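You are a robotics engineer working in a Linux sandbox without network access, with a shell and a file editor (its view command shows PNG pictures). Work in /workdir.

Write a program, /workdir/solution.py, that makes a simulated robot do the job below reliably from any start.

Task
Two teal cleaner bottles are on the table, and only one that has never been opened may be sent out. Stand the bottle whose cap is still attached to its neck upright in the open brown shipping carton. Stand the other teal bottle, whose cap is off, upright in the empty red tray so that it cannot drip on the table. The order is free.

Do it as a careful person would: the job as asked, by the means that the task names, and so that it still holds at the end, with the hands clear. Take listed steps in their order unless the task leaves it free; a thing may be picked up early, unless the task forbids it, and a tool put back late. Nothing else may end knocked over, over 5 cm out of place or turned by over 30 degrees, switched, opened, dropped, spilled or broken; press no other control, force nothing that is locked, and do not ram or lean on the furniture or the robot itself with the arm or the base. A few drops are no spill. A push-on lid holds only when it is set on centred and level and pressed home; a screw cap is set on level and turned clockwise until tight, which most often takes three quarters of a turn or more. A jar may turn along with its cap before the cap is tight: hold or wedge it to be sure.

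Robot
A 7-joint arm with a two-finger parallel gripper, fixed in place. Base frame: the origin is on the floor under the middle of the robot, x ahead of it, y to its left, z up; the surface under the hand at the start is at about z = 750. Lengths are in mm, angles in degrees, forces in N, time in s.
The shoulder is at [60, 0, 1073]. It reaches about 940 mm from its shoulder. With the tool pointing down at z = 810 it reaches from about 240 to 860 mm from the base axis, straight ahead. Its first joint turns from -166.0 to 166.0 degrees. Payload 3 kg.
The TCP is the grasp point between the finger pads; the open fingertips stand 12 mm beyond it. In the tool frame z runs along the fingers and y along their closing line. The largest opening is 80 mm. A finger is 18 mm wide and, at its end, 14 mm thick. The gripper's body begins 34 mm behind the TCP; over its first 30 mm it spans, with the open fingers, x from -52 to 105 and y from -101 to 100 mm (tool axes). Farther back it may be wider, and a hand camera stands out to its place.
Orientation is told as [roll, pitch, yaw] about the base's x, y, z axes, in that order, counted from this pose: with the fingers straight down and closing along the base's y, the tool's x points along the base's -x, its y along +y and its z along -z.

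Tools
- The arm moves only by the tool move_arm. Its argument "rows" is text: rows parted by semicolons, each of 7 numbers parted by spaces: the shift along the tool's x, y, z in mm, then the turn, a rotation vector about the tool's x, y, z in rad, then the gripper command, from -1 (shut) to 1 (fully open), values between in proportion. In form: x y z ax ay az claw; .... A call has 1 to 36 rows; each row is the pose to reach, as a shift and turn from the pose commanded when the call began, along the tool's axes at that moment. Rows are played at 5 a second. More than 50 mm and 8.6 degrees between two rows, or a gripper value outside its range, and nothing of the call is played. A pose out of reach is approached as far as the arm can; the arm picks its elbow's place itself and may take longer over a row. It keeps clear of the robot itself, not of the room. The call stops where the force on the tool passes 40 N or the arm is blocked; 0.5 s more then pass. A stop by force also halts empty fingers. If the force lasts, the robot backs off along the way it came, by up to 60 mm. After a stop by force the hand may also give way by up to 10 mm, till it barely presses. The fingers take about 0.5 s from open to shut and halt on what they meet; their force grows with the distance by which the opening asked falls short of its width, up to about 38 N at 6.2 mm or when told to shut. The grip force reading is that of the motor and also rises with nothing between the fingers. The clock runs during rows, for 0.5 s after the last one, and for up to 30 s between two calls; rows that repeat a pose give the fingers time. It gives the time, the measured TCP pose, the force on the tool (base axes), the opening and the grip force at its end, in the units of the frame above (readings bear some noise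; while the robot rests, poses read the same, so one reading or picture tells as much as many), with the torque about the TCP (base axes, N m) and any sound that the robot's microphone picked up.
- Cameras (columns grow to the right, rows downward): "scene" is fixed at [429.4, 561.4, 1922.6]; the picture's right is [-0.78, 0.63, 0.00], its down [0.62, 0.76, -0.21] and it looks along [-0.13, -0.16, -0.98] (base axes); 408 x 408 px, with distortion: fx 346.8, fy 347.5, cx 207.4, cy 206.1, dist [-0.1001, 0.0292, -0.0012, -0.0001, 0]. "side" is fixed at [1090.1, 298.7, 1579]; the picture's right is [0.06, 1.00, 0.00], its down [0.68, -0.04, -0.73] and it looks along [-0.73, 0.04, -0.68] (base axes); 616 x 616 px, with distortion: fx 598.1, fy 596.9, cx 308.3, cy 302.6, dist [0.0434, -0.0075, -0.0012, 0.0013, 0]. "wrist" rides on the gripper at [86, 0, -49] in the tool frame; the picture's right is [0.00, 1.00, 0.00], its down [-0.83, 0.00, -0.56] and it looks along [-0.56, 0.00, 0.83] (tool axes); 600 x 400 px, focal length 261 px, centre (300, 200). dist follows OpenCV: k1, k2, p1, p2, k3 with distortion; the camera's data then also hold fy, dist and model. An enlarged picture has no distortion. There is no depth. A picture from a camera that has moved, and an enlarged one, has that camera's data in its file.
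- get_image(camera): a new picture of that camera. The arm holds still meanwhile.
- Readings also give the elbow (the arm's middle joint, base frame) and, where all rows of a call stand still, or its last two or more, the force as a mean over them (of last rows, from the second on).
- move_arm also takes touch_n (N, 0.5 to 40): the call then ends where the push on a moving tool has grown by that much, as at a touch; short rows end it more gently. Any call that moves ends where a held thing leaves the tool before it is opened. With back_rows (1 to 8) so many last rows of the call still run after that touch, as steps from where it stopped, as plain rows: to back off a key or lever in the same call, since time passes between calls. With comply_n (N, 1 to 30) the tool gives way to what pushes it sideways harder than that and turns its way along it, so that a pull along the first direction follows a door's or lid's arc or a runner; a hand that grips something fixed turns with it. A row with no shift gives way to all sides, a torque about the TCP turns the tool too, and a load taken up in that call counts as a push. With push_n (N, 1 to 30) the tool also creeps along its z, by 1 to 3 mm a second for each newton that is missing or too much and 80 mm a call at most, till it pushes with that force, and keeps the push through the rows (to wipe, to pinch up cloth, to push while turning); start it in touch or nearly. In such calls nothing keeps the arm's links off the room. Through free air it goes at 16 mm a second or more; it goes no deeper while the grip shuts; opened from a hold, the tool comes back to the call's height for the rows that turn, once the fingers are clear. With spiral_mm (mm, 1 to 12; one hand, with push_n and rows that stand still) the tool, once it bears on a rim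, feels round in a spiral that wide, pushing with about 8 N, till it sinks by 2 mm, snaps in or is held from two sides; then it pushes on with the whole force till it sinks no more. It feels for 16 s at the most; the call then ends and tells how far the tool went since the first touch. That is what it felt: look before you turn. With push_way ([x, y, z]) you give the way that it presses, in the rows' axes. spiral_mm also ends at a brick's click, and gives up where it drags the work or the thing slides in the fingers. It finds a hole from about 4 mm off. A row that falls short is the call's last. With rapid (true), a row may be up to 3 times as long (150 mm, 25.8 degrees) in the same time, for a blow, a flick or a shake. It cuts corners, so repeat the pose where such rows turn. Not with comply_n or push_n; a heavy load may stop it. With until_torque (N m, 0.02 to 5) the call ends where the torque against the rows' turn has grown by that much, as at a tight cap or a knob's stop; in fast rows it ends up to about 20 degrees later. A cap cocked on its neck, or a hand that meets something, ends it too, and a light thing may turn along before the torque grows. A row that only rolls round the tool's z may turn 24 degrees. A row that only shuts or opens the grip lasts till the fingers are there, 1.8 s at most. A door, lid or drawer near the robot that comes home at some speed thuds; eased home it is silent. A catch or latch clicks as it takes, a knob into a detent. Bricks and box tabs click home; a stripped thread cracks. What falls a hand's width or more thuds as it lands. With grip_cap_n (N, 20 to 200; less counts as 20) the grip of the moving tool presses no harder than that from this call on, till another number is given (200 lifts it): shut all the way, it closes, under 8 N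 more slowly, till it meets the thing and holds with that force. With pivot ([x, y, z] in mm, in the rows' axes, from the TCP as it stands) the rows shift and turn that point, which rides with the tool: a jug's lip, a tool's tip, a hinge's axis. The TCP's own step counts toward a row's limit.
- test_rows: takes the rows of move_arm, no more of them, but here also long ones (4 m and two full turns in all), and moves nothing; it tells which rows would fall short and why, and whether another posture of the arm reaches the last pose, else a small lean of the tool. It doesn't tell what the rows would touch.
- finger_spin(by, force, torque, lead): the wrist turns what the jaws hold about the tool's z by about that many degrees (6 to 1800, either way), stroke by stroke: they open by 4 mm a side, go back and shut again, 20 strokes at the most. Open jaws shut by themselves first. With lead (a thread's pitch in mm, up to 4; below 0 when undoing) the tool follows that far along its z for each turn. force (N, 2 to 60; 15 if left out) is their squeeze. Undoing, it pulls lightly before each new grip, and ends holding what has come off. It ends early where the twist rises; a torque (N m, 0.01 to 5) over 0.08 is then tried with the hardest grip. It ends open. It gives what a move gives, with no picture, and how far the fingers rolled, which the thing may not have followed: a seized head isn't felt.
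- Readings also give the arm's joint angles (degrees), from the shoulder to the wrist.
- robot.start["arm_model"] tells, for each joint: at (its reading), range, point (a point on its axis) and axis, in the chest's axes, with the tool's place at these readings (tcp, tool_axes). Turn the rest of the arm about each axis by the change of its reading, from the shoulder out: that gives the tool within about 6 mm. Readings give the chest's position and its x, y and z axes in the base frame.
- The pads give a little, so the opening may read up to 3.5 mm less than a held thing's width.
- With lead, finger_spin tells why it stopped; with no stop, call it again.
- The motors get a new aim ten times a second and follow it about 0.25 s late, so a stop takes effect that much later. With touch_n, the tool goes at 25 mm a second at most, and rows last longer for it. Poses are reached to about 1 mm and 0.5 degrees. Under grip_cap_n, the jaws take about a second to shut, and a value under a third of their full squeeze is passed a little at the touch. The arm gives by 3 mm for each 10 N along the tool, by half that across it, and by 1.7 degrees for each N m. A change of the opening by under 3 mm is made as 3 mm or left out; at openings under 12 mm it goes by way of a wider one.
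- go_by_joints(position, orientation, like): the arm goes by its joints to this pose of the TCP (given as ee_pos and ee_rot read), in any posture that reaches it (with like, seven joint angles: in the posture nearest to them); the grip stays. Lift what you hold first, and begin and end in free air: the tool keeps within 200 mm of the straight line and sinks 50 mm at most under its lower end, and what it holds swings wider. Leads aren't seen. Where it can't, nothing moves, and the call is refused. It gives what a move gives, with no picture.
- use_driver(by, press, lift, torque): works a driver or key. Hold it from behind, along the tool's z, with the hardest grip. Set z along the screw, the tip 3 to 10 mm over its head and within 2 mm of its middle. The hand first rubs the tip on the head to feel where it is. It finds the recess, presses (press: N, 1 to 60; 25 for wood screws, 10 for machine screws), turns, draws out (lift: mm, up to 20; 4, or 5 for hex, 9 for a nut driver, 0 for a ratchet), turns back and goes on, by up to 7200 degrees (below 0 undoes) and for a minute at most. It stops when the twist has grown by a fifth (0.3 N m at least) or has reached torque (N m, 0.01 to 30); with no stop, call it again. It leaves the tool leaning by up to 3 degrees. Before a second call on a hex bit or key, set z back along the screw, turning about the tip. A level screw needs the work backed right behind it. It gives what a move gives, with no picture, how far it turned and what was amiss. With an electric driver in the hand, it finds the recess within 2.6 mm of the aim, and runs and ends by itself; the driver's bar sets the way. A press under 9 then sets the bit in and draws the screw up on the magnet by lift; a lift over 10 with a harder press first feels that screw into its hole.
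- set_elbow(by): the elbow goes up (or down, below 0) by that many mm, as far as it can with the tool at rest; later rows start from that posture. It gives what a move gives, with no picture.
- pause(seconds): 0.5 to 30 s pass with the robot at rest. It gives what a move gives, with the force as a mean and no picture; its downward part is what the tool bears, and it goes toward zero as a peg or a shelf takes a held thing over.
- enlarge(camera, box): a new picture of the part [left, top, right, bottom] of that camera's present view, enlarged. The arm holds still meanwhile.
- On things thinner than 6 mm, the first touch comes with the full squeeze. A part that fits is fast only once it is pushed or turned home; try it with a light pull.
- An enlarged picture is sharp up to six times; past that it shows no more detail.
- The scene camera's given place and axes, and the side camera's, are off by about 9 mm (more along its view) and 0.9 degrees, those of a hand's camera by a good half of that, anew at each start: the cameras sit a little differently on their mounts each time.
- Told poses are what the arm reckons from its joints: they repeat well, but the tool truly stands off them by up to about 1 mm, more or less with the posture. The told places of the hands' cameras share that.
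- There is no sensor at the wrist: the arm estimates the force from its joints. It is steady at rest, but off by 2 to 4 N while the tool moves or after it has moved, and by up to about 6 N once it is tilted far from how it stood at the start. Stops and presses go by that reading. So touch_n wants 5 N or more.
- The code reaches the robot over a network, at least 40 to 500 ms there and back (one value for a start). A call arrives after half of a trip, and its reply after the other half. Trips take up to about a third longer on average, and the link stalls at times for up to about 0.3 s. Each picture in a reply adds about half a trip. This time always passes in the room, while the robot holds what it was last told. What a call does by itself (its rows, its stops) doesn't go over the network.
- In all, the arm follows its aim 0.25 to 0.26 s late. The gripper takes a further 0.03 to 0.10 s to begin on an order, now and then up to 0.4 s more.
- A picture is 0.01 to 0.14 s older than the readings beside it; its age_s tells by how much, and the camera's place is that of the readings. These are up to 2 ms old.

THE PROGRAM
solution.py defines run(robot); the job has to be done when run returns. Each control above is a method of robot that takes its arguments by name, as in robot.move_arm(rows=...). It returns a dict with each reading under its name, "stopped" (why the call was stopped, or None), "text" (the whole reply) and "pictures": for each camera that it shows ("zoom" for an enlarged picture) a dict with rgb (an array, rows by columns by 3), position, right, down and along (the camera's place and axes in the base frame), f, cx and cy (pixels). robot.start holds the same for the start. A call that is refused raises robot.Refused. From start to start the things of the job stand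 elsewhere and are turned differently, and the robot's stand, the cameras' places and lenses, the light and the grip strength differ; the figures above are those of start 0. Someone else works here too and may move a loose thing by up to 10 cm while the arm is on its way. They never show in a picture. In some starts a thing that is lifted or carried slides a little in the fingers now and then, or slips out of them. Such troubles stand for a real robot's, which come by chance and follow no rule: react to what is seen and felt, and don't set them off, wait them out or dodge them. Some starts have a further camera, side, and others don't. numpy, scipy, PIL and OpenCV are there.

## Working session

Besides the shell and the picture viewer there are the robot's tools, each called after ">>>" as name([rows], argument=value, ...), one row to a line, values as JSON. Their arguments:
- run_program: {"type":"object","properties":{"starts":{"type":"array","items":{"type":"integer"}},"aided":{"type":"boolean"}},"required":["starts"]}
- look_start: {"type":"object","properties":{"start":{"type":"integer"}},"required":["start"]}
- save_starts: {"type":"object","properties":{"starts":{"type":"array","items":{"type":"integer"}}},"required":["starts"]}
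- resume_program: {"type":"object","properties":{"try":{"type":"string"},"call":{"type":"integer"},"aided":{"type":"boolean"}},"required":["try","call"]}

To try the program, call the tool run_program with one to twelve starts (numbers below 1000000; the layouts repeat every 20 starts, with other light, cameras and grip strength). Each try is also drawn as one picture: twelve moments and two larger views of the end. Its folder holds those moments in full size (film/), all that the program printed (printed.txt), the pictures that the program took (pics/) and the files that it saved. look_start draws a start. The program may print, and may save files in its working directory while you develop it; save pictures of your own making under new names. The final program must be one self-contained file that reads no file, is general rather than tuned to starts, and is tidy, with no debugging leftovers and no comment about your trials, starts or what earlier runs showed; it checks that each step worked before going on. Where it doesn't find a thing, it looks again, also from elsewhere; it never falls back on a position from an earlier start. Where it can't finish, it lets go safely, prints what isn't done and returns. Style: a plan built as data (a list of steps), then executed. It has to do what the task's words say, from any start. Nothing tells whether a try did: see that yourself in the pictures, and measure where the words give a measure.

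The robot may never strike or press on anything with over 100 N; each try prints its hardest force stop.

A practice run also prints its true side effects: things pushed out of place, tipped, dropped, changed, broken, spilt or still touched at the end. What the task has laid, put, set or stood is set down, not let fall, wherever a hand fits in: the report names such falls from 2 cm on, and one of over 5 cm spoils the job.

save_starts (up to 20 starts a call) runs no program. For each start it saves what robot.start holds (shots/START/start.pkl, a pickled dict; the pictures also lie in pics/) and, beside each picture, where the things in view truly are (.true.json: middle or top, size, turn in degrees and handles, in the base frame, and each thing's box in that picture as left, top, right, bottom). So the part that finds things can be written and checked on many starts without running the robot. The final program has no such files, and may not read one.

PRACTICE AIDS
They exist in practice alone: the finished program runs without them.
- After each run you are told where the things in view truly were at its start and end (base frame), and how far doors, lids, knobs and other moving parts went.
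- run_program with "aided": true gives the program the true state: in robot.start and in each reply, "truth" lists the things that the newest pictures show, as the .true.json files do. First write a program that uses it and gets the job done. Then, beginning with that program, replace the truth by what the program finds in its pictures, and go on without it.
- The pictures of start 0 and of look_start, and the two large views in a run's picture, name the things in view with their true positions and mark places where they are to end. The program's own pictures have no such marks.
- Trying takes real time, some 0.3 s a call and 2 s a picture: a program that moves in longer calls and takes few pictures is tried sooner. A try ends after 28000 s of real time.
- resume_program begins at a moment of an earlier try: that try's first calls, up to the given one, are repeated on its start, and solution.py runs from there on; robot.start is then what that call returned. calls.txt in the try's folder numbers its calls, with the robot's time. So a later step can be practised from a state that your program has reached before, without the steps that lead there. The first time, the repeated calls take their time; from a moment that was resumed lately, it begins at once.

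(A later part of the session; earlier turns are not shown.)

>>> run_program(starts=[105,106,107,108,109,110,111,112,113,114,115,116])

```text
start 105: the program ran to its end; ended at 112 s after 52 calls; force stops 0; side effects: none; picture: runs/102_start105/film.png
truly, at the start (base frame, mm): cleaner bottle middle [541.0, 20.0, 874.0], turned -78.0 degrees; shipping carton top [567.0, -218.0, 752.0], turned 58.0 degrees; cleaner bottle middle [508.0, 332.0, 874.0], turned -134.0 degrees; outgoing post tray top [521.0, 597.0, 752.0], turned -87.0 degrees; shipping carton back flap middle [476.0, -162.0, 891.0], turned to 115.0 degrees (shut 0.0, open 130.0); lid middle [541.0, 20.0, 989.0], turned -78.0 degrees; shipping carton front flap middle [658.0, -274.0, 891.0], turned to 115.0 degrees (shut 0.0, open 130.0); shipping carton middle [567.0, -218.0, 800.0], turned 58.0 degrees
truly, at the end (base frame, mm): cleaner bottle middle [568.0, -218.0, 877.0], turned -103.0 degrees; shipping carton top [567.0, -218.0, 752.0], turned 58.0 degrees; cleaner bottle middle [521.0, 597.0, 878.0], turned -118.0 degrees; outgoing post tray top [521.0, 597.0, 752.0], turned -87.0 degrees; lid middle [568.0, -218.0, 992.0], turned -103.0 degrees; shipping carton back flap middle [476.0, -162.0, 891.0], turned to 115.0 degrees (shut 0.0, open 130.0); shipping carton front flap middle [658.0, -274.0, 891.0], turned to 115.0 degrees (shut 0.0, open 130.0); shipping carton middle [567.0, -218.0, 800.0], turned 58.0 degrees
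truly, parts that move: shipping carton back flap turns from 0 (shut) to 130 (open) degrees: 115 at the start, 115 to 115 on the way, 115 at the end; shipping carton front flap turns from 0 (shut) to 130 (open) degrees: 115 at the start, 115 to 115 on the way, 115 at the end; adding machine zero key slides from 0 (shut) to 3 (open) mm: -0 at the start, -0 to -0 on the way, -0 at the end; adding machine total key slides from 0 (shut) to 3 (open) mm: -0 at the start, -0 to -0 on the way, -0 at the end; adding machine one key slides from 0 (shut) to 3 (open) mm: -0 at the start, -0 to -0 on the way, -0 at the end; postal scale tare key slides from 0 (shut) to 3 (open) mm: -0 at the start, -0 to -0 on the way, -0 at the end
Both bottles stand where they belong.

start 106: the program ran to its end; ended at 134 s after 74 calls; force stops 0; side effects: none; picture: runs/102_start106/film.png
truly, at the start (base frame, mm): cleaner bottle middle [371.0, 539.0, 874.0], turned -69.0 degrees; shipping carton top [610.0, 196.0, 752.0], turned 3.0 degrees; cleaner bottle middle [216.0, 629.0, 874.0], turned 29.0 degrees; outgoing post tray top [51.0, 764.0, 752.0], turned 60.0 degrees; shipping carton back flap middle [605.0, 303.0, 891.0], turned to 115.0 degrees (shut 0.0, open 130.0); lid middle [371.0, 539.0, 989.0], turned -69.0 degrees; shipping carton middle [610.0, 196.0, 800.0], turned 3.0 degrees; shipping carton front flap middle [616.0, 89.0, 891.0], turned to 115.0 degrees (shut 0.0, open 130.0); report middle [629.0, 516.0, 760.0], turned -133.0 degrees; report middle [629.0, 516.0, 753.0], turned -135.0 degrees; paper roll middle [474.0, 622.0, 778.0], turned -135.0 degrees; ink pad middle [764.0, 325.0, 756.0], turned -45.0 degrees; rubber stamp middle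 [785.0, 431.0, 786.0], turned -45.0 degrees; lid middle [318.0, 672.0, 762.0], turned -135.0 degrees; staple strip middle [417.0, 686.0, 755.0], turned -45.0 degrees
truly, at the end (base frame, mm): cleaner bottle middle [613.0, 196.0, 877.0], turned -110.0 degrees; shipping carton top [610.0, 196.0, 752.0], turned 3.0 degrees; cleaner bottle middle [49.0, 763.0, 878.0], turned 43.0 degrees; outgoing post tray top [51.0, 764.0, 752.0], turned 60.0 degrees; lid middle [613.0, 196.0, 992.0], turned -110.0 degrees; shipping carton front flap middle [616.0, 89.0, 891.0], turned to 115.0 degrees (shut 0.0, open 130.0); shipping carton back flap middle [605.0, 303.0, 891.0], turned to 115.0 degrees (shut 0.0, open 130.0); shipping carton middle [610.0, 196.0, 800.0], turned 3.0 degrees
truly, parts that move: shipping carton back flap turns from 0 (shut) to 130 (open) degrees: 115 at the start, 115 to 115 on the way, 115 at the end; shipping carton front flap turns from 0 (shut) to 130 (open) degrees: 115 at the start, 115 to 115 on the way, 115 at the end; heavy stapler lever turns from 0 (shut) to 32 (open) degrees: -0 at the start, -0 to -0 on the way, -0 at the end; adding machine zero key slides from 0 (shut) to 3 (open) mm: -0 at the start, -0 to -0 on the way, -0 at the end; adding machine total key slides from 0 (shut) to 3 (open) mm: -0 at the start, -0 to -0 on the way, -0 at the end; postal scale tare key slides from 0 (shut) to 3 (open) mm: -0 at the start, -0 to -0 on the way, -0 at the end; postal scale power key slides from 0 (shut) to 3 (open) mm: -0 at the start, -0 to -0 on the way, -0 at the end
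lift: the capped bottle has slid in the fingers
Both bottles stand where they belong.

start 107: the program ran to its end; ended at 106 s after 54 calls; force stops 0; side effects: none; picture: runs/102_start107/film.png
truly, at the start (base frame, mm): cleaner bottle middle [440.0, 431.0, 874.0], turned 142.0 degrees; shipping carton top [605.0, 306.0, 752.0], turned 41.0 degrees; cleaner bottle middle [515.0, 506.0, 874.0], turned -33.0 degrees; outgoing post tray top [155.0, 689.0, 752.0], turned -39.0 degrees; lid middle [440.0, 431.0, 989.0], turned 142.0 degrees; outgoing post tray middle [155.0, 689.0, 775.0], turned -129.0 degrees; shipping carton back flap middle [535.0, 386.0, 891.0], turned to 115.0 degrees (shut 0.0, open 130.0); lid middle [353.0, 707.0, 762.0], turned -135.0 degrees
truly, at the end (base frame, mm): cleaner bottle middle [604.0, 305.0, 877.0], turned 123.0 degrees; shipping carton top [605.0, 306.0, 752.0], turned 41.0 degrees; cleaner bottle middle [157.0, 686.0, 878.0], turned 1.0 degrees; outgoing post tray top [155.0, 689.0, 752.0], turned -39.0 degrees; lid middle [604.0, 305.0, 992.0], turned 123.0 degrees; shipping carton back flap middle [535.0, 386.0, 891.0], turned to 115.0 degrees (shut 0.0, open 130.0); shipping carton front flap middle [676.0, 225.0, 891.0], turned to 115.0 degrees (shut 0.0, open 130.0); shipping carton middle [605.0, 306.0, 800.0], turned 41.0 degrees
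truly, parts that move: shipping carton back flap turns from 0 (shut) to 130 (open) degrees: 115 at the start, 115 to 115 on the way, 115 at the end; shipping carton front flap turns from 0 (shut) to 130 (open) degrees: 115 at the start, 115 to 115 on the way, 115 at the end; adding machine zero key slides from 0 (shut) to 3 (open) mm: -0 at the start, -0 to -0 on the way, -0 at the end; adding machine total key slides from 0 (shut) to 3 (open) mm: -0 at the start, -0 to -0 on the way, -0 at the end; adding machine one key slides from 0 (shut) to 3 (open) mm: -0 at the start, -0 to -0 on the way, -0 at the end; heavy stapler lever turns from 0 (shut) to 32 (open) degrees: -0 at the start, -0 to -0 on the way, -0 at the end; postal scale tare key slides from 0 (shut) to 3 (open) mm: -0 at the start, -0 to -0 on the way, -0 at the end
Both bottles stand where they belong.

start 108: the program ran to its end; ended at 150 s after 86 calls; force stops 0; side effects: none; picture: runs/102_start108/film.png
truly, at the start (base frame, mm): cleaner bottle middle [423.0, 443.0, 874.0], turned -38.0 degrees; shipping carton top [582.0, 299.0, 752.0], turned 124.0 degrees; cleaner bottle middle [338.0, 577.0, 874.0], turned 145.0 degrees; outgoing post tray top [112.0, 755.0, 752.0], turned -92.0 degrees; shipping carton back flap middle [493.0, 239.0, 891.0], turned to 115.0 degrees (shut 0.0, open 130.0); lid middle [423.0, 443.0, 989.0], turned -38.0 degrees; shipping carton front flap middle [670.0, 359.0, 891.0], turned to 115.0 degrees (shut 0.0, open 130.0); shipping carton middle [582.0, 299.0, 800.0], turned 124.0 degrees; ink pad middle [799.0, 361.0, 756.0], turned -45.0 degrees; report middle [665.0, 552.0, 760.0], turned -133.0 degrees; report middle [665.0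, 552.0, 753.0], turned -135.0 degrees
truly, at the end (base frame, mm): cleaner bottle middle [583.0, 299.0, 877.0], turned -59.0 degrees; cleaner bottle middle [112.0, 756.0, 878.0], turned 177.0 degrees; outgoing post tray top [112.0, 755.0, 752.0], turned -92.0 degrees; lid middle [583.0, 299.0, 992.0], turned -59.0 degrees; shipping carton back flap middle [493.0, 239.0, 891.0], turned to 115.0 degrees (shut 0.0, open 130.0); shipping carton front flap middle [670.0, 359.0, 891.0], turned to 115.0 degrees (shut 0.0, open 130.0); shipping carton middle [582.0, 299.0, 800.0], turned 124.0 degrees
truly, parts that move: shipping carton back flap turns from 0 (shut) to 130 (open) degrees: 115 at the start, 115 to 115 on the way, 115 at the end; shipping carton front flap turns from 0 (shut) to 130 (open) degrees: 115 at the start, 115 to 115 on the way, 115 at the end; adding machine zero key slides from 0 (shut) to 3 (open) mm: -0 at the start, -0 to -0 on the way, -0 at the end; adding machine total key slides from 0 (shut) to 3 (open) mm: -0 at the start, -0 to -0 on the way, -0 at the end; postal scale tare key slides from 0 (shut) to 3 (open) mm: -0 at the start, -0 to -0 on the way, -0 at the end
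lift: the bottle slipped out of the fingers
lift: the open bottle has slid in the fingers
Both bottles stand where they belong.

start 109: the program ran to its end; ended at 114 s after 67 calls; force stops 0; side effects: none; picture: runs/102_start109/film.png
truly, at the start (base frame, mm): cleaner bottle middle [450.0, 437.0, 874.0], turned -167.0 degrees; shipping carton top [559.0, 245.0, 752.0], turned -62.0 degrees; cleaner bottle middle [279.0, 501.0, 874.0], turned 123.0 degrees; outgoing post tray top [28.0, 762.0, 752.0], turned -65.0 degrees; shipping carton front flap middle [464.0, 195.0, 891.0], turned to 115.0 degrees (shut 0.0, open 130.0); lid middle [450.0, 437.0, 989.0], turned -167.0 degrees; shipping carton middle [559.0, 245.0, 800.0], turned -62.0 degrees; shipping carton back flap middle [653.0, 294.0, 891.0], turned to 115.0 degrees (shut 0.0, open 130.0)
truly, at the end (base frame, mm): cleaner bottle middle [561.0, 245.0, 877.0], turned 170.0 degrees; shipping carton top [559.0, 245.0, 752.0], turned -62.0 degrees; cleaner bottle middle [29.0, 766.0, 878.0], turned 152.0 degrees; outgoing post tray top [28.0, 762.0, 752.0], turned -65.0 degrees; lid middle [561.0, 245.0, 992.0], turned 170.0 degrees; shipping carton front flap middle [464.0, 195.0, 891.0], turned to 115.0 degrees (shut 0.0, open 130.0); shipping carton back flap middle [653.0, 294.0, 891.0], turned to 115.0 degrees (shut 0.0, open 130.0); shipping carton middle [559.0, 245.0, 800.0], turned -62.0 degrees
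truly, parts that move: shipping carton front flap turns from 0 (shut) to 130 (open) degrees: 115 at the start, 115 to 115 on the way, 115 at the end; shipping carton back flap turns from 0 (shut) to 130 (open) degrees: 115 at the start, 115 to 115 on the way, 115 at the end; adding machine zero key slides from 0 (shut) to 3 (open) mm: -0 at the start, -0 to -0 on the way, -0 at the end; adding machine total key slides from 0 (shut) to 3 (open) mm: -0 at the start, -0 to -0 on the way, -0 at the end; adding machine one key slides from 0 (shut) to 3 (open) mm: -0 at the start, -0 to -0 on the way, -0 at the end; heavy stapler lever turns from 0 (shut) to 32 (open) degrees: -0 at the start, -0 to -0 on the way, -0 at the end; postal scale tare key slides from 0 (shut) to 3 (open) mm: -0 at the start, -0 to -0 on the way, -0 at the end
lift: the bottle slipped out of the fingers
Both bottles stand where they belong.

start 110: the program ran to its end; ended at 113 s after 56 calls; force stops 0; side effects: none; picture: runs/102_start110/film.png
truly, at the start (base frame, mm): cleaner bottle middle [473.0, 385.0, 874.0], turned 57.0 degrees; shipping carton top [682.0, 107.0, 752.0], turned -57.0 degrees; cleaner bottle middle [410.0, 492.0, 874.0], turned 77.0 degrees; outgoing post tray top [109.0, 721.0, 752.0], turned 137.0 degrees; lid middle [473.0, 385.0, 989.0], turned 57.0 degrees; paper roll middle [474.0, 622.0, 778.0], turned -135.0 degrees; lid middle [318.0, 672.0, 762.0], turned -135.0 degrees; report middle [629.0, 516.0, 760.0], turned -133.0 degrees; shipping carton front flap middle [593.0, 49.0, 891.0], turned to 115.0 degrees (shut 0.0, open 130.0); report middle [629.0, 516.0, 753.0], turned -135.0 degrees; staple strip middle [417.0, 686.0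, 755.0], turned -45.0 degrees
truly, at the end (base frame, mm): cleaner bottle middle [681.0, 108.0, 877.0], turned 24.0 degrees; shipping carton top [682.0, 107.0, 752.0], turned -57.0 degrees; cleaner bottle middle [109.0, 720.0, 878.0], turned 108.0 degrees; outgoing post tray top [109.0, 721.0, 752.0], turned 137.0 degrees; lid middle [681.0, 108.0, 992.0], turned 24.0 degrees; shipping carton front flap middle [593.0, 49.0, 891.0], turned to 115.0 degrees (shut 0.0, open 130.0); shipping carton back flap middle [772.0, 165.0, 891.0], turned to 115.0 degrees (shut 0.0, open 130.0); shipping carton middle [682.0, 107.0, 800.0], turned -57.0 degrees
truly, parts that move: shipping carton front flap turns from 0 (shut) to 130 (open) degrees: 115 at the start, 115 to 115 on the way, 115 at the end; shipping carton back flap turns from 0 (shut) to 130 (open) degrees: 115 at the start, 115 to 115 on the way, 115 at the end; adding machine zero key slides from 0 (shut) to 3 (open) mm: -0 at the start, -0 to -0 on the way, -0 at the end; adding machine total key slides from 0 (shut) to 3 (open) mm: -0 at the start, -0 to -0 on the way, -0 at the end; adding machine one key slides from 0 (shut) to 3 (open) mm: -0 at the start, -0 to -0 on the way, -0 at the end; adding machine plus key slides from 0 (shut) to 3 (open) mm: -0 at the start, -0 to -0 on the way, -0 at the end; heavy stapler lever turns from 0 (shut) to 32 (open) degrees: -0 at the start, -0 to -0 on the way, -0 at the end; postal scale tare key slides from 0 (shut) to 3 (open) mm: -0 at the start, -0 to -0 on the way, -0 at the end
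Both bottles stand where they belong.

start 111: the program ran to its end; ended at 246 s after 128 calls; force stops 0; side effects: floor cleaner/cap was pushed out of place; picture: runs/102_start111/film.png
truly, at the start (base frame, mm): cleaner bottle middle [274.0, 548.0, 874.0], turned -151.0 degrees; shipping carton top [640.0, 161.0, 752.0], turned -27.0 degrees; cleaner bottle middle [354.0, 479.0, 874.0], turned 64.0 degrees; outgoing post tray top [124.0, 670.0, 752.0], turned 46.0 degrees; shipping carton front flap middle [591.0, 66.0, 891.0], turned to 115.0 degrees (shut 0.0, open 130.0); shipping carton back flap middle [689.0, 255.0, 891.0], turned to 115.0 degrees (shut 0.0, open 130.0); shipping carton middle [640.0, 161.0, 800.0], turned -27.0 degrees
truly, at the end (base frame, mm): cleaner bottle middle [644.0, 162.0, 877.0], turned 145.0 degrees; shipping carton top [640.0, 161.0, 752.0], turned -27.0 degrees; cleaner bottle middle [109.0, 688.0, 878.0], turned 86.0 degrees; lid middle [644.0, 162.0, 992.0], turned 145.0 degrees; shipping carton front flap middle [591.0, 66.0, 891.0], turned to 115.0 degrees (shut 0.0, open 130.0); shipping carton back flap middle [689.0, 255.0, 891.0], turned to 115.0 degrees (shut 0.0, open 130.0); shipping carton middle [640.0, 161.0, 800.0], turned -27.0 degrees
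truly, parts that move: shipping carton front flap turns from 0 (shut) to 130 (open) degrees: 115 at the start, 115 to 115 on the way, 115 at the end; shipping carton back flap turns from 0 (shut) to 130 (open) degrees: 115 at the start, 115 to 115 on the way, 115 at the end; postal scale tare key slides from 0 (shut) to 3 (open) mm: -0 at the start, -0 to -0 on the way, -0 at the end; heavy stapler lever turns from 0 (shut) to 32 (open) degrees: -0 at the start, -0 to -0 on the way, -0 at the end; label printer print key slides from 0 (shut) to 3 (open) mm: -0 at the start, -0 to -0 on the way, -0 at the end; adding machine total key slides from 0 (shut) to 3 (open) mm: -0 at the start, -0 to -0 on the way, -0 at the end; adding machine zero key slides from 0 (shut) to 3 (open) mm: -0 at the start, -0 to -0 on the way, -0 at the end
lift: the bottle slipped out of the fingers
locate: the capped bottle has fallen over
grasp_fallen: the neck of the fallen capped bottle cannot be reached
pull_clear: there is no room to draw the fallen capped bottle clear
confirm: the capped bottle has fallen over
grasp_fallen: the neck of the fallen capped bottle cannot be reached
locate: the capped bottle has fallen over
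Both bottles stand where they belong.

start 112: the program ran to its end; ended at 94 s after 54 calls; force stops 0; side effects: none; picture: runs/102_start112/film.png
truly, at the start (base frame, mm): cleaner bottle middle [414.0, 402.0, 874.0], turned 94.0 degrees; shipping carton top [583.0, 255.0, 752.0], turned 131.0 degrees; cleaner bottle middle [326.0, 531.0, 874.0], turned 76.0 degrees; outgoing post tray top [54.0, 825.0, 752.0], turned 176.0 degrees; lid middle [414.0, 402.0, 989.0], turned 94.0 degrees; shipping carton back flap middle [503.0, 185.0, 891.0], turned to 115.0 degrees (shut 0.0, open 130.0); shipping carton front flap middle [664.0, 325.0, 891.0], turned to 115.0 degrees (shut 0.0, open 130.0); shipping carton middle [583.0, 255.0, 800.0], turned 131.0 degrees
truly, at the end (base frame, mm): cleaner bottle middle [586.0, 258.0, 877.0], turned 72.0 degrees; shipping carton top [583.0, 255.0, 752.0], turned 131.0 degrees; cleaner bottle middle [59.0, 833.0, 878.0], turned 128.0 degrees; outgoing post tray top [54.0, 825.0, 752.0], turned 176.0 degrees; lid middle [586.0, 258.0, 992.0], turned 72.0 degrees; shipping carton back flap middle [503.0, 185.0, 891.0], turned to 115.0 degrees (shut 0.0, open 130.0); shipping carton front flap middle [664.0, 325.0, 891.0], turned to 115.0 degrees (shut 0.0, open 130.0); shipping carton middle [583.0, 255.0, 800.0], turned 131.0 degrees
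truly, parts that move: shipping carton back flap turns from 0 (shut) to 130 (open) degrees: 115 at the start, 115 to 115 on the way, 115 at the end; shipping carton front flap turns from 0 (shut) to 130 (open) degrees: 115 at the start, 115 to 115 on the way, 115 at the end; adding machine zero key slides from 0 (shut) to 3 (open) mm: -0 at the start, -0 to -0 on the way, -0 at the end; adding machine total key slides from 0 (shut) to 3 (open) mm: -0 at the start, -0 to -0 on the way, -0 at the end; postal scale tare key slides from 0 (shut) to 3 (open) mm: -0 at the start, -0 to -0 on the way, -0 at the end; label printer print key slides from 0 (shut) to 3 (open) mm: -0 at the start, -0 to -0 on the way, -0 at the end; postal scale power key slides from 0 (shut) to 3 (open) mm: -0 at the start, -0 to -0 on the way, -0 at the end
Both bottles stand where they belong.

start 113: the program ran to its end; ended at 94 s after 53 calls; force stops 0; side effects: none; picture: runs/102_start113/film.png
truly, at the start (base frame, mm): cleaner bottle middle [620.0, 354.0, 874.0], turned 114.0 degrees; shipping carton top [740.0, 197.0, 752.0], turned 52.0 degrees; cleaner bottle middle [334.0, 660.0, 874.0], turned -147.0 degrees; outgoing post tray top [40.0, 838.0, 752.0], turned 137.0 degrees; lid middle [620.0, 354.0, 989.0], turned 114.0 degrees; shipping carton back flap middle [657.0, 263.0, 891.0], turned to 115.0 degrees (shut 0.0, open 130.0)
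truly, at the end (base frame, mm): cleaner bottle middle [738.0, 199.0, 877.0], turned 98.0 degrees; shipping carton top [740.0, 197.0, 752.0], turned 52.0 degrees; cleaner bottle middle [39.0, 843.0, 878.0], turned -122.0 degrees; outgoing post tray top [40.0, 838.0, 752.0], turned 137.0 degrees; lid middle [738.0, 199.0, 993.0], turned 98.0 degrees; shipping carton back flap middle [657.0, 263.0, 891.0], turned to 115.0 degrees (shut 0.0, open 130.0); shipping carton front flap middle [824.0, 131.0, 891.0], turned to 115.0 degrees (shut 0.0, open 130.0); shipping carton middle [740.0, 197.0, 800.0], turned 52.0 degrees
truly, parts that move: shipping carton back flap turns from 0 (shut) to 130 (open) degrees: 115 at the start, 115 to 115 on the way, 115 at the end; shipping carton front flap turns from 0 (shut) to 130 (open) degrees: 115 at the start, 115 to 115 on the way, 115 at the end; adding machine zero key slides from 0 (shut) to 3 (open) mm: -0 at the start, -0 to -0 on the way, -0 at the end; adding machine total key slides from 0 (shut) to 3 (open) mm: -0 at the start, -0 to -0 on the way, -0 at the end; adding machine plus key slides from 0 (shut) to 3 (open) mm: -0 at the start, -0 to -0 on the way, -0 at the end; heavy stapler lever turns from 0 (shut) to 32 (open) degrees: -0 at the start, -0 to -0 on the way, -0 at the end; postal scale tare key slides from 0 (shut) to 3 (open) mm: -0 at the start, -0 to -0 on the way, -0 at the end
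Both bottles stand where they belong.

start 114: the program ran to its end; ended at 101 s after 55 calls; force stops 0; side effects: none; picture: runs/102_start114/film.png
truly, at the start (base frame, mm): cleaner bottle middle [356.0, 453.0, 874.0], turned -38.0 degrees; shipping carton top [532.0, 338.0, 752.0], turned 64.0 degrees; cleaner bottle middle [298.0, 636.0, 874.0], turned -158.0 degrees; outgoing post tray top [16.0, 842.0, 752.0], turned 113.0 degrees; lid middle [356.0, 453.0, 989.0], turned -38.0 degrees
truly, at the end (base frame, mm): cleaner bottle middle [531.0, 339.0, 877.0], turned -59.0 degrees; shipping carton top [532.0, 338.0, 752.0], turned 64.0 degrees; cleaner bottle middle [8.0, 845.0, 878.0], turned -146.0 degrees; outgoing post tray top [16.0, 842.0, 752.0], turned 113.0 degrees; lid middle [531.0, 339.0, 992.0], turned -59.0 degrees; shipping carton back flap middle [436.0, 385.0, 891.0], turned to 115.0 degrees (shut 0.0, open 130.0); shipping carton front flap middle [628.0, 291.0, 891.0], turned to 115.0 degrees (shut 0.0, open 130.0); shipping carton middle [532.0, 338.0, 800.0], turned 64.0 degrees
truly, parts that move: shipping carton back flap turns from 0 (shut) to 130 (open) degrees: 115 at the start, 115 to 115 on the way, 115 at the end; shipping carton front flap turns from 0 (shut) to 130 (open) degrees: 115 at the start, 115 to 115 on the way, 115 at the end; adding machine zero key slides from 0 (shut) to 3 (open) mm: -0 at the start, -0 to -0 on the way, -0 at the end; adding machine total key slides from 0 (shut) to 3 (open) mm: -0 at the start, -0 to -0 on the way, -0 at the end; heavy stapler lever turns from 0 (shut) to 32 (open) degrees: -0 at the start, -0 to -0 on the way, -0 at the end; label printer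 print key slides from 0 (shut) to 3 (open) mm: -0 at the start, -0 to -0 on the way, -0 at the end; postal scale tare key slides from 0 (shut) to 3 (open) mm: -0 at the start, -0 to -0 on the way, -0 at the end; postal scale power key slides from 0 (shut) to 3 (open) mm: -0 at the start, -0 to -0 on the way, -0 at the end
Both bottles stand where they belong.

start 115: the program ran to its end; ended at 124 s after 74 calls; force stops 0; side effects: none; picture: runs/102_start115/film.png
truly, at the start (base frame, mm): cleaner bottle middle [409.0, 449.0, 874.0], turned 139.0 degrees; shipping carton top [684.0, 272.0, 752.0], turned 103.0 degrees; cleaner bottle middle [344.0, 587.0, 874.0], turned -20.0 degrees; outgoing post tray top [211.0, 751.0, 752.0], turned 138.0 degrees; shipping carton back flap middle [580.0, 249.0, 891.0], turned to 115.0 degrees (shut 0.0, open 130.0); lid middle [409.0, 449.0, 989.0], turned 139.0 degrees; shipping carton middle [684.0, 272.0, 800.0], turned 103.0 degrees; shipping carton front flap middle [788.0, 296.0, 891.0], turned to 115.0 degrees (shut 0.0, open 130.0)
truly, at the end (base frame, mm): cleaner bottle middle [683.0, 274.0, 877.0], turned 110.0 degrees; shipping carton top [684.0, 272.0, 752.0], turned 103.0 degrees; cleaner bottle middle [207.0, 752.0, 878.0], turned -6.0 degrees; outgoing post tray top [211.0, 751.0, 752.0], turned 138.0 degrees; lid middle [683.0, 274.0, 992.0], turned 110.0 degrees; shipping carton back flap middle [580.0, 249.0, 891.0], turned to 115.0 degrees (shut 0.0, open 130.0); shipping carton front flap middle [788.0, 296.0, 891.0], turned to 115.0 degrees (shut 0.0, open 130.0); shipping carton middle [684.0, 272.0, 800.0], turned 103.0 degrees
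truly, parts that move: shipping carton back flap turns from 0 (shut) to 130 (open) degrees: 115 at the start, 115 to 115 on the way, 115 at the end; shipping carton front flap turns from 0 (shut) to 130 (open) degrees: 115 at the start, 115 to 115 on the way, 115 at the end; adding machine zero key slides from 0 (shut) to 3 (open) mm: -0 at the start, -0 to -0 on the way, -0 at the end; adding machine total key slides from 0 (shut) to 3 (open) mm: -0 at the start, -0 to -0 on the way, -0 at the end; adding machine one key slides from 0 (shut) to 3 (open) mm: -0 at the start, -0 to -0 on the way, -0 at the end; postal scale tare key slides from 0 (shut) to 3 (open) mm: -0 at the start, -0 to -0 on the way, -0 at the end
lift: the capped bottle has slid in the fingers
Both bottles stand where they belong.

start 116: the program ran to its end; ended at 106 s after 53 calls; force stops 0; side effects: none; picture: runs/102_start116/film.png
truly, at the start (base frame, mm): cleaner bottle middle [436.0, 445.0, 874.0], turned 168.0 degrees; shipping carton top [612.0, 261.0, 752.0], turned -65.0 degrees; cleaner bottle middle [258.0, 595.0, 874.0], turned -114.0 degrees; outgoing post tray top [61.0, 834.0, 752.0], turned -23.0 degrees; lid middle [436.0, 445.0, 989.0], turned 168.0 degrees
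truly, at the end (base frame, mm): cleaner bottle middle [611.0, 261.0, 877.0], turned 143.0 degrees; shipping carton top [612.0, 261.0, 752.0], turned -65.0 degrees; cleaner bottle middle [61.0, 834.0, 878.0], turned -93.0 degrees; outgoing post tray top [61.0, 834.0, 752.0], turned -23.0 degrees; lid middle [611.0, 261.0, 992.0], turned 143.0 degrees; shipping carton front flap middle [515.0, 216.0, 891.0], turned to 115.0 degrees (shut 0.0, open 130.0); shipping carton back flap middle [708.0, 306.0, 891.0], turned to 115.0 degrees (shut 0.0, open 130.0); shipping carton middle [612.0, 261.0, 800.0], turned -65.0 degrees
truly, parts that move: shipping carton front flap turns from 0 (shut) to 130 (open) degrees: 115 at the start, 115 to 115 on the way, 115 at the end; shipping carton back flap turns from 0 (shut) to 130 (open) degrees: 115 at the start, 115 to 115 on the way, 115 at the end; adding machine zero key slides from 0 (shut) to 3 (open) mm: -0 at the start, -0 to -0 on the way, -0 at the end; adding machine total key slides from 0 (shut) to 3 (open) mm: -0 at the start, -0 to -0 on the way, -0 at the end; heavy stapler lever turns from 0 (shut) to 32 (open) degrees: -0 at the start, -0 to -0 on the way, -0 at the end; label printer print key slides from 0 (shut) to 3 (open) mm: -0 at the start, -0 to -0 on the way, -0 at the end; postal scale tare key slides from 0 (shut) to 3 (open) mm: -0 at the start, -0 to -0 on the way, -0 at the end; postal scale power key slides from 0 (shut) to 3 (open) mm: -0 at the start, -0 to -0 on the way, -0 at the end
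Both bottles stand where they belong.
```

```bash
cd /workdir; ls; ls dev | head -80; wc -l dev/part1.py dev/part2.py; diff dev/part2_edge.py dev/part2.py
```

```text
dev
pics
runs
shots
solution.py
start0
view
aided1.py
aided2.py
bench.pkl
bench.py
build.sh
cal_test.py
cams.npy
cams.py
col.py
data.py
exp1.py
exp10.py
exp11.py
exp12.py
exp13.py
exp14.py
exp15.py
exp16.py
exp17.py
exp18.py
exp19.py
exp2.py
exp20.py
exp21.py
exp22.py
exp3.py
exp4.py
exp5.py
exp6.py
exp7.py
exp8.py
exp9.py
fallen.pkl
fallen2.pkl
fb.py
fb2.py
fb3.py
fb4.py
fb5.py
final_v83.py
final_v94.py
final_v96.py
fitpad.py
fitpad2.py
fitprof.py
fitshape.py
lay.pkl
lib0.py
lib1.py
log.txt
margins.py
mount.pkl
mount4.pkl
ms.py
ms2.py
ov.py
ov1.py
ovh.py
pad.pkl
padview.py
part1.py
part1_v59.py
part1_v75.py
part1_v81.py
part1_v83.py
part1_v94.py
part1_v96.py
part2.py
part2_edge.py
part2_v30.py
part2_v38.py
part2_v59.py
part2_v75.py
part2_v81.py
part2_v83.py
part2_v94.py
part2_v96.py
pics.py
prof.pkl
prof.py
  533 dev/part1.py
  698 dev/part2.py
 1231 total
5a6,7
> LIGHT_GRIP = 20     # N, for a bottle that hangs upright
> FULL_GRIP = 200     # N, for a bottle that is turned upright by its neck
125c127
<     def set_jaws(self, opening, rows):
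---
>     def set_jaws(self, opening, rows, **options):
127c129
<         self.play(np.zeros((rows, 6)))
---
>         self.play(np.zeros((rows, 6)), **options)
384c386
<         self.close_on(bottle, pose)
---
>         self.close_on(bottle, pose, LIGHT_GRIP)
386,387c388,389
<     def close_on(self, bottle, pose):
<         self.arm.set_jaws(0, 4)
---
>     def close_on(self, bottle, pose, force):
>         self.arm.set_jaws(0, 8, grip_cap_n=force)
618c620
<         self.close_on(bottle, pose)
---
>         self.close_on(bottle, pose, FULL_GRIP)
```

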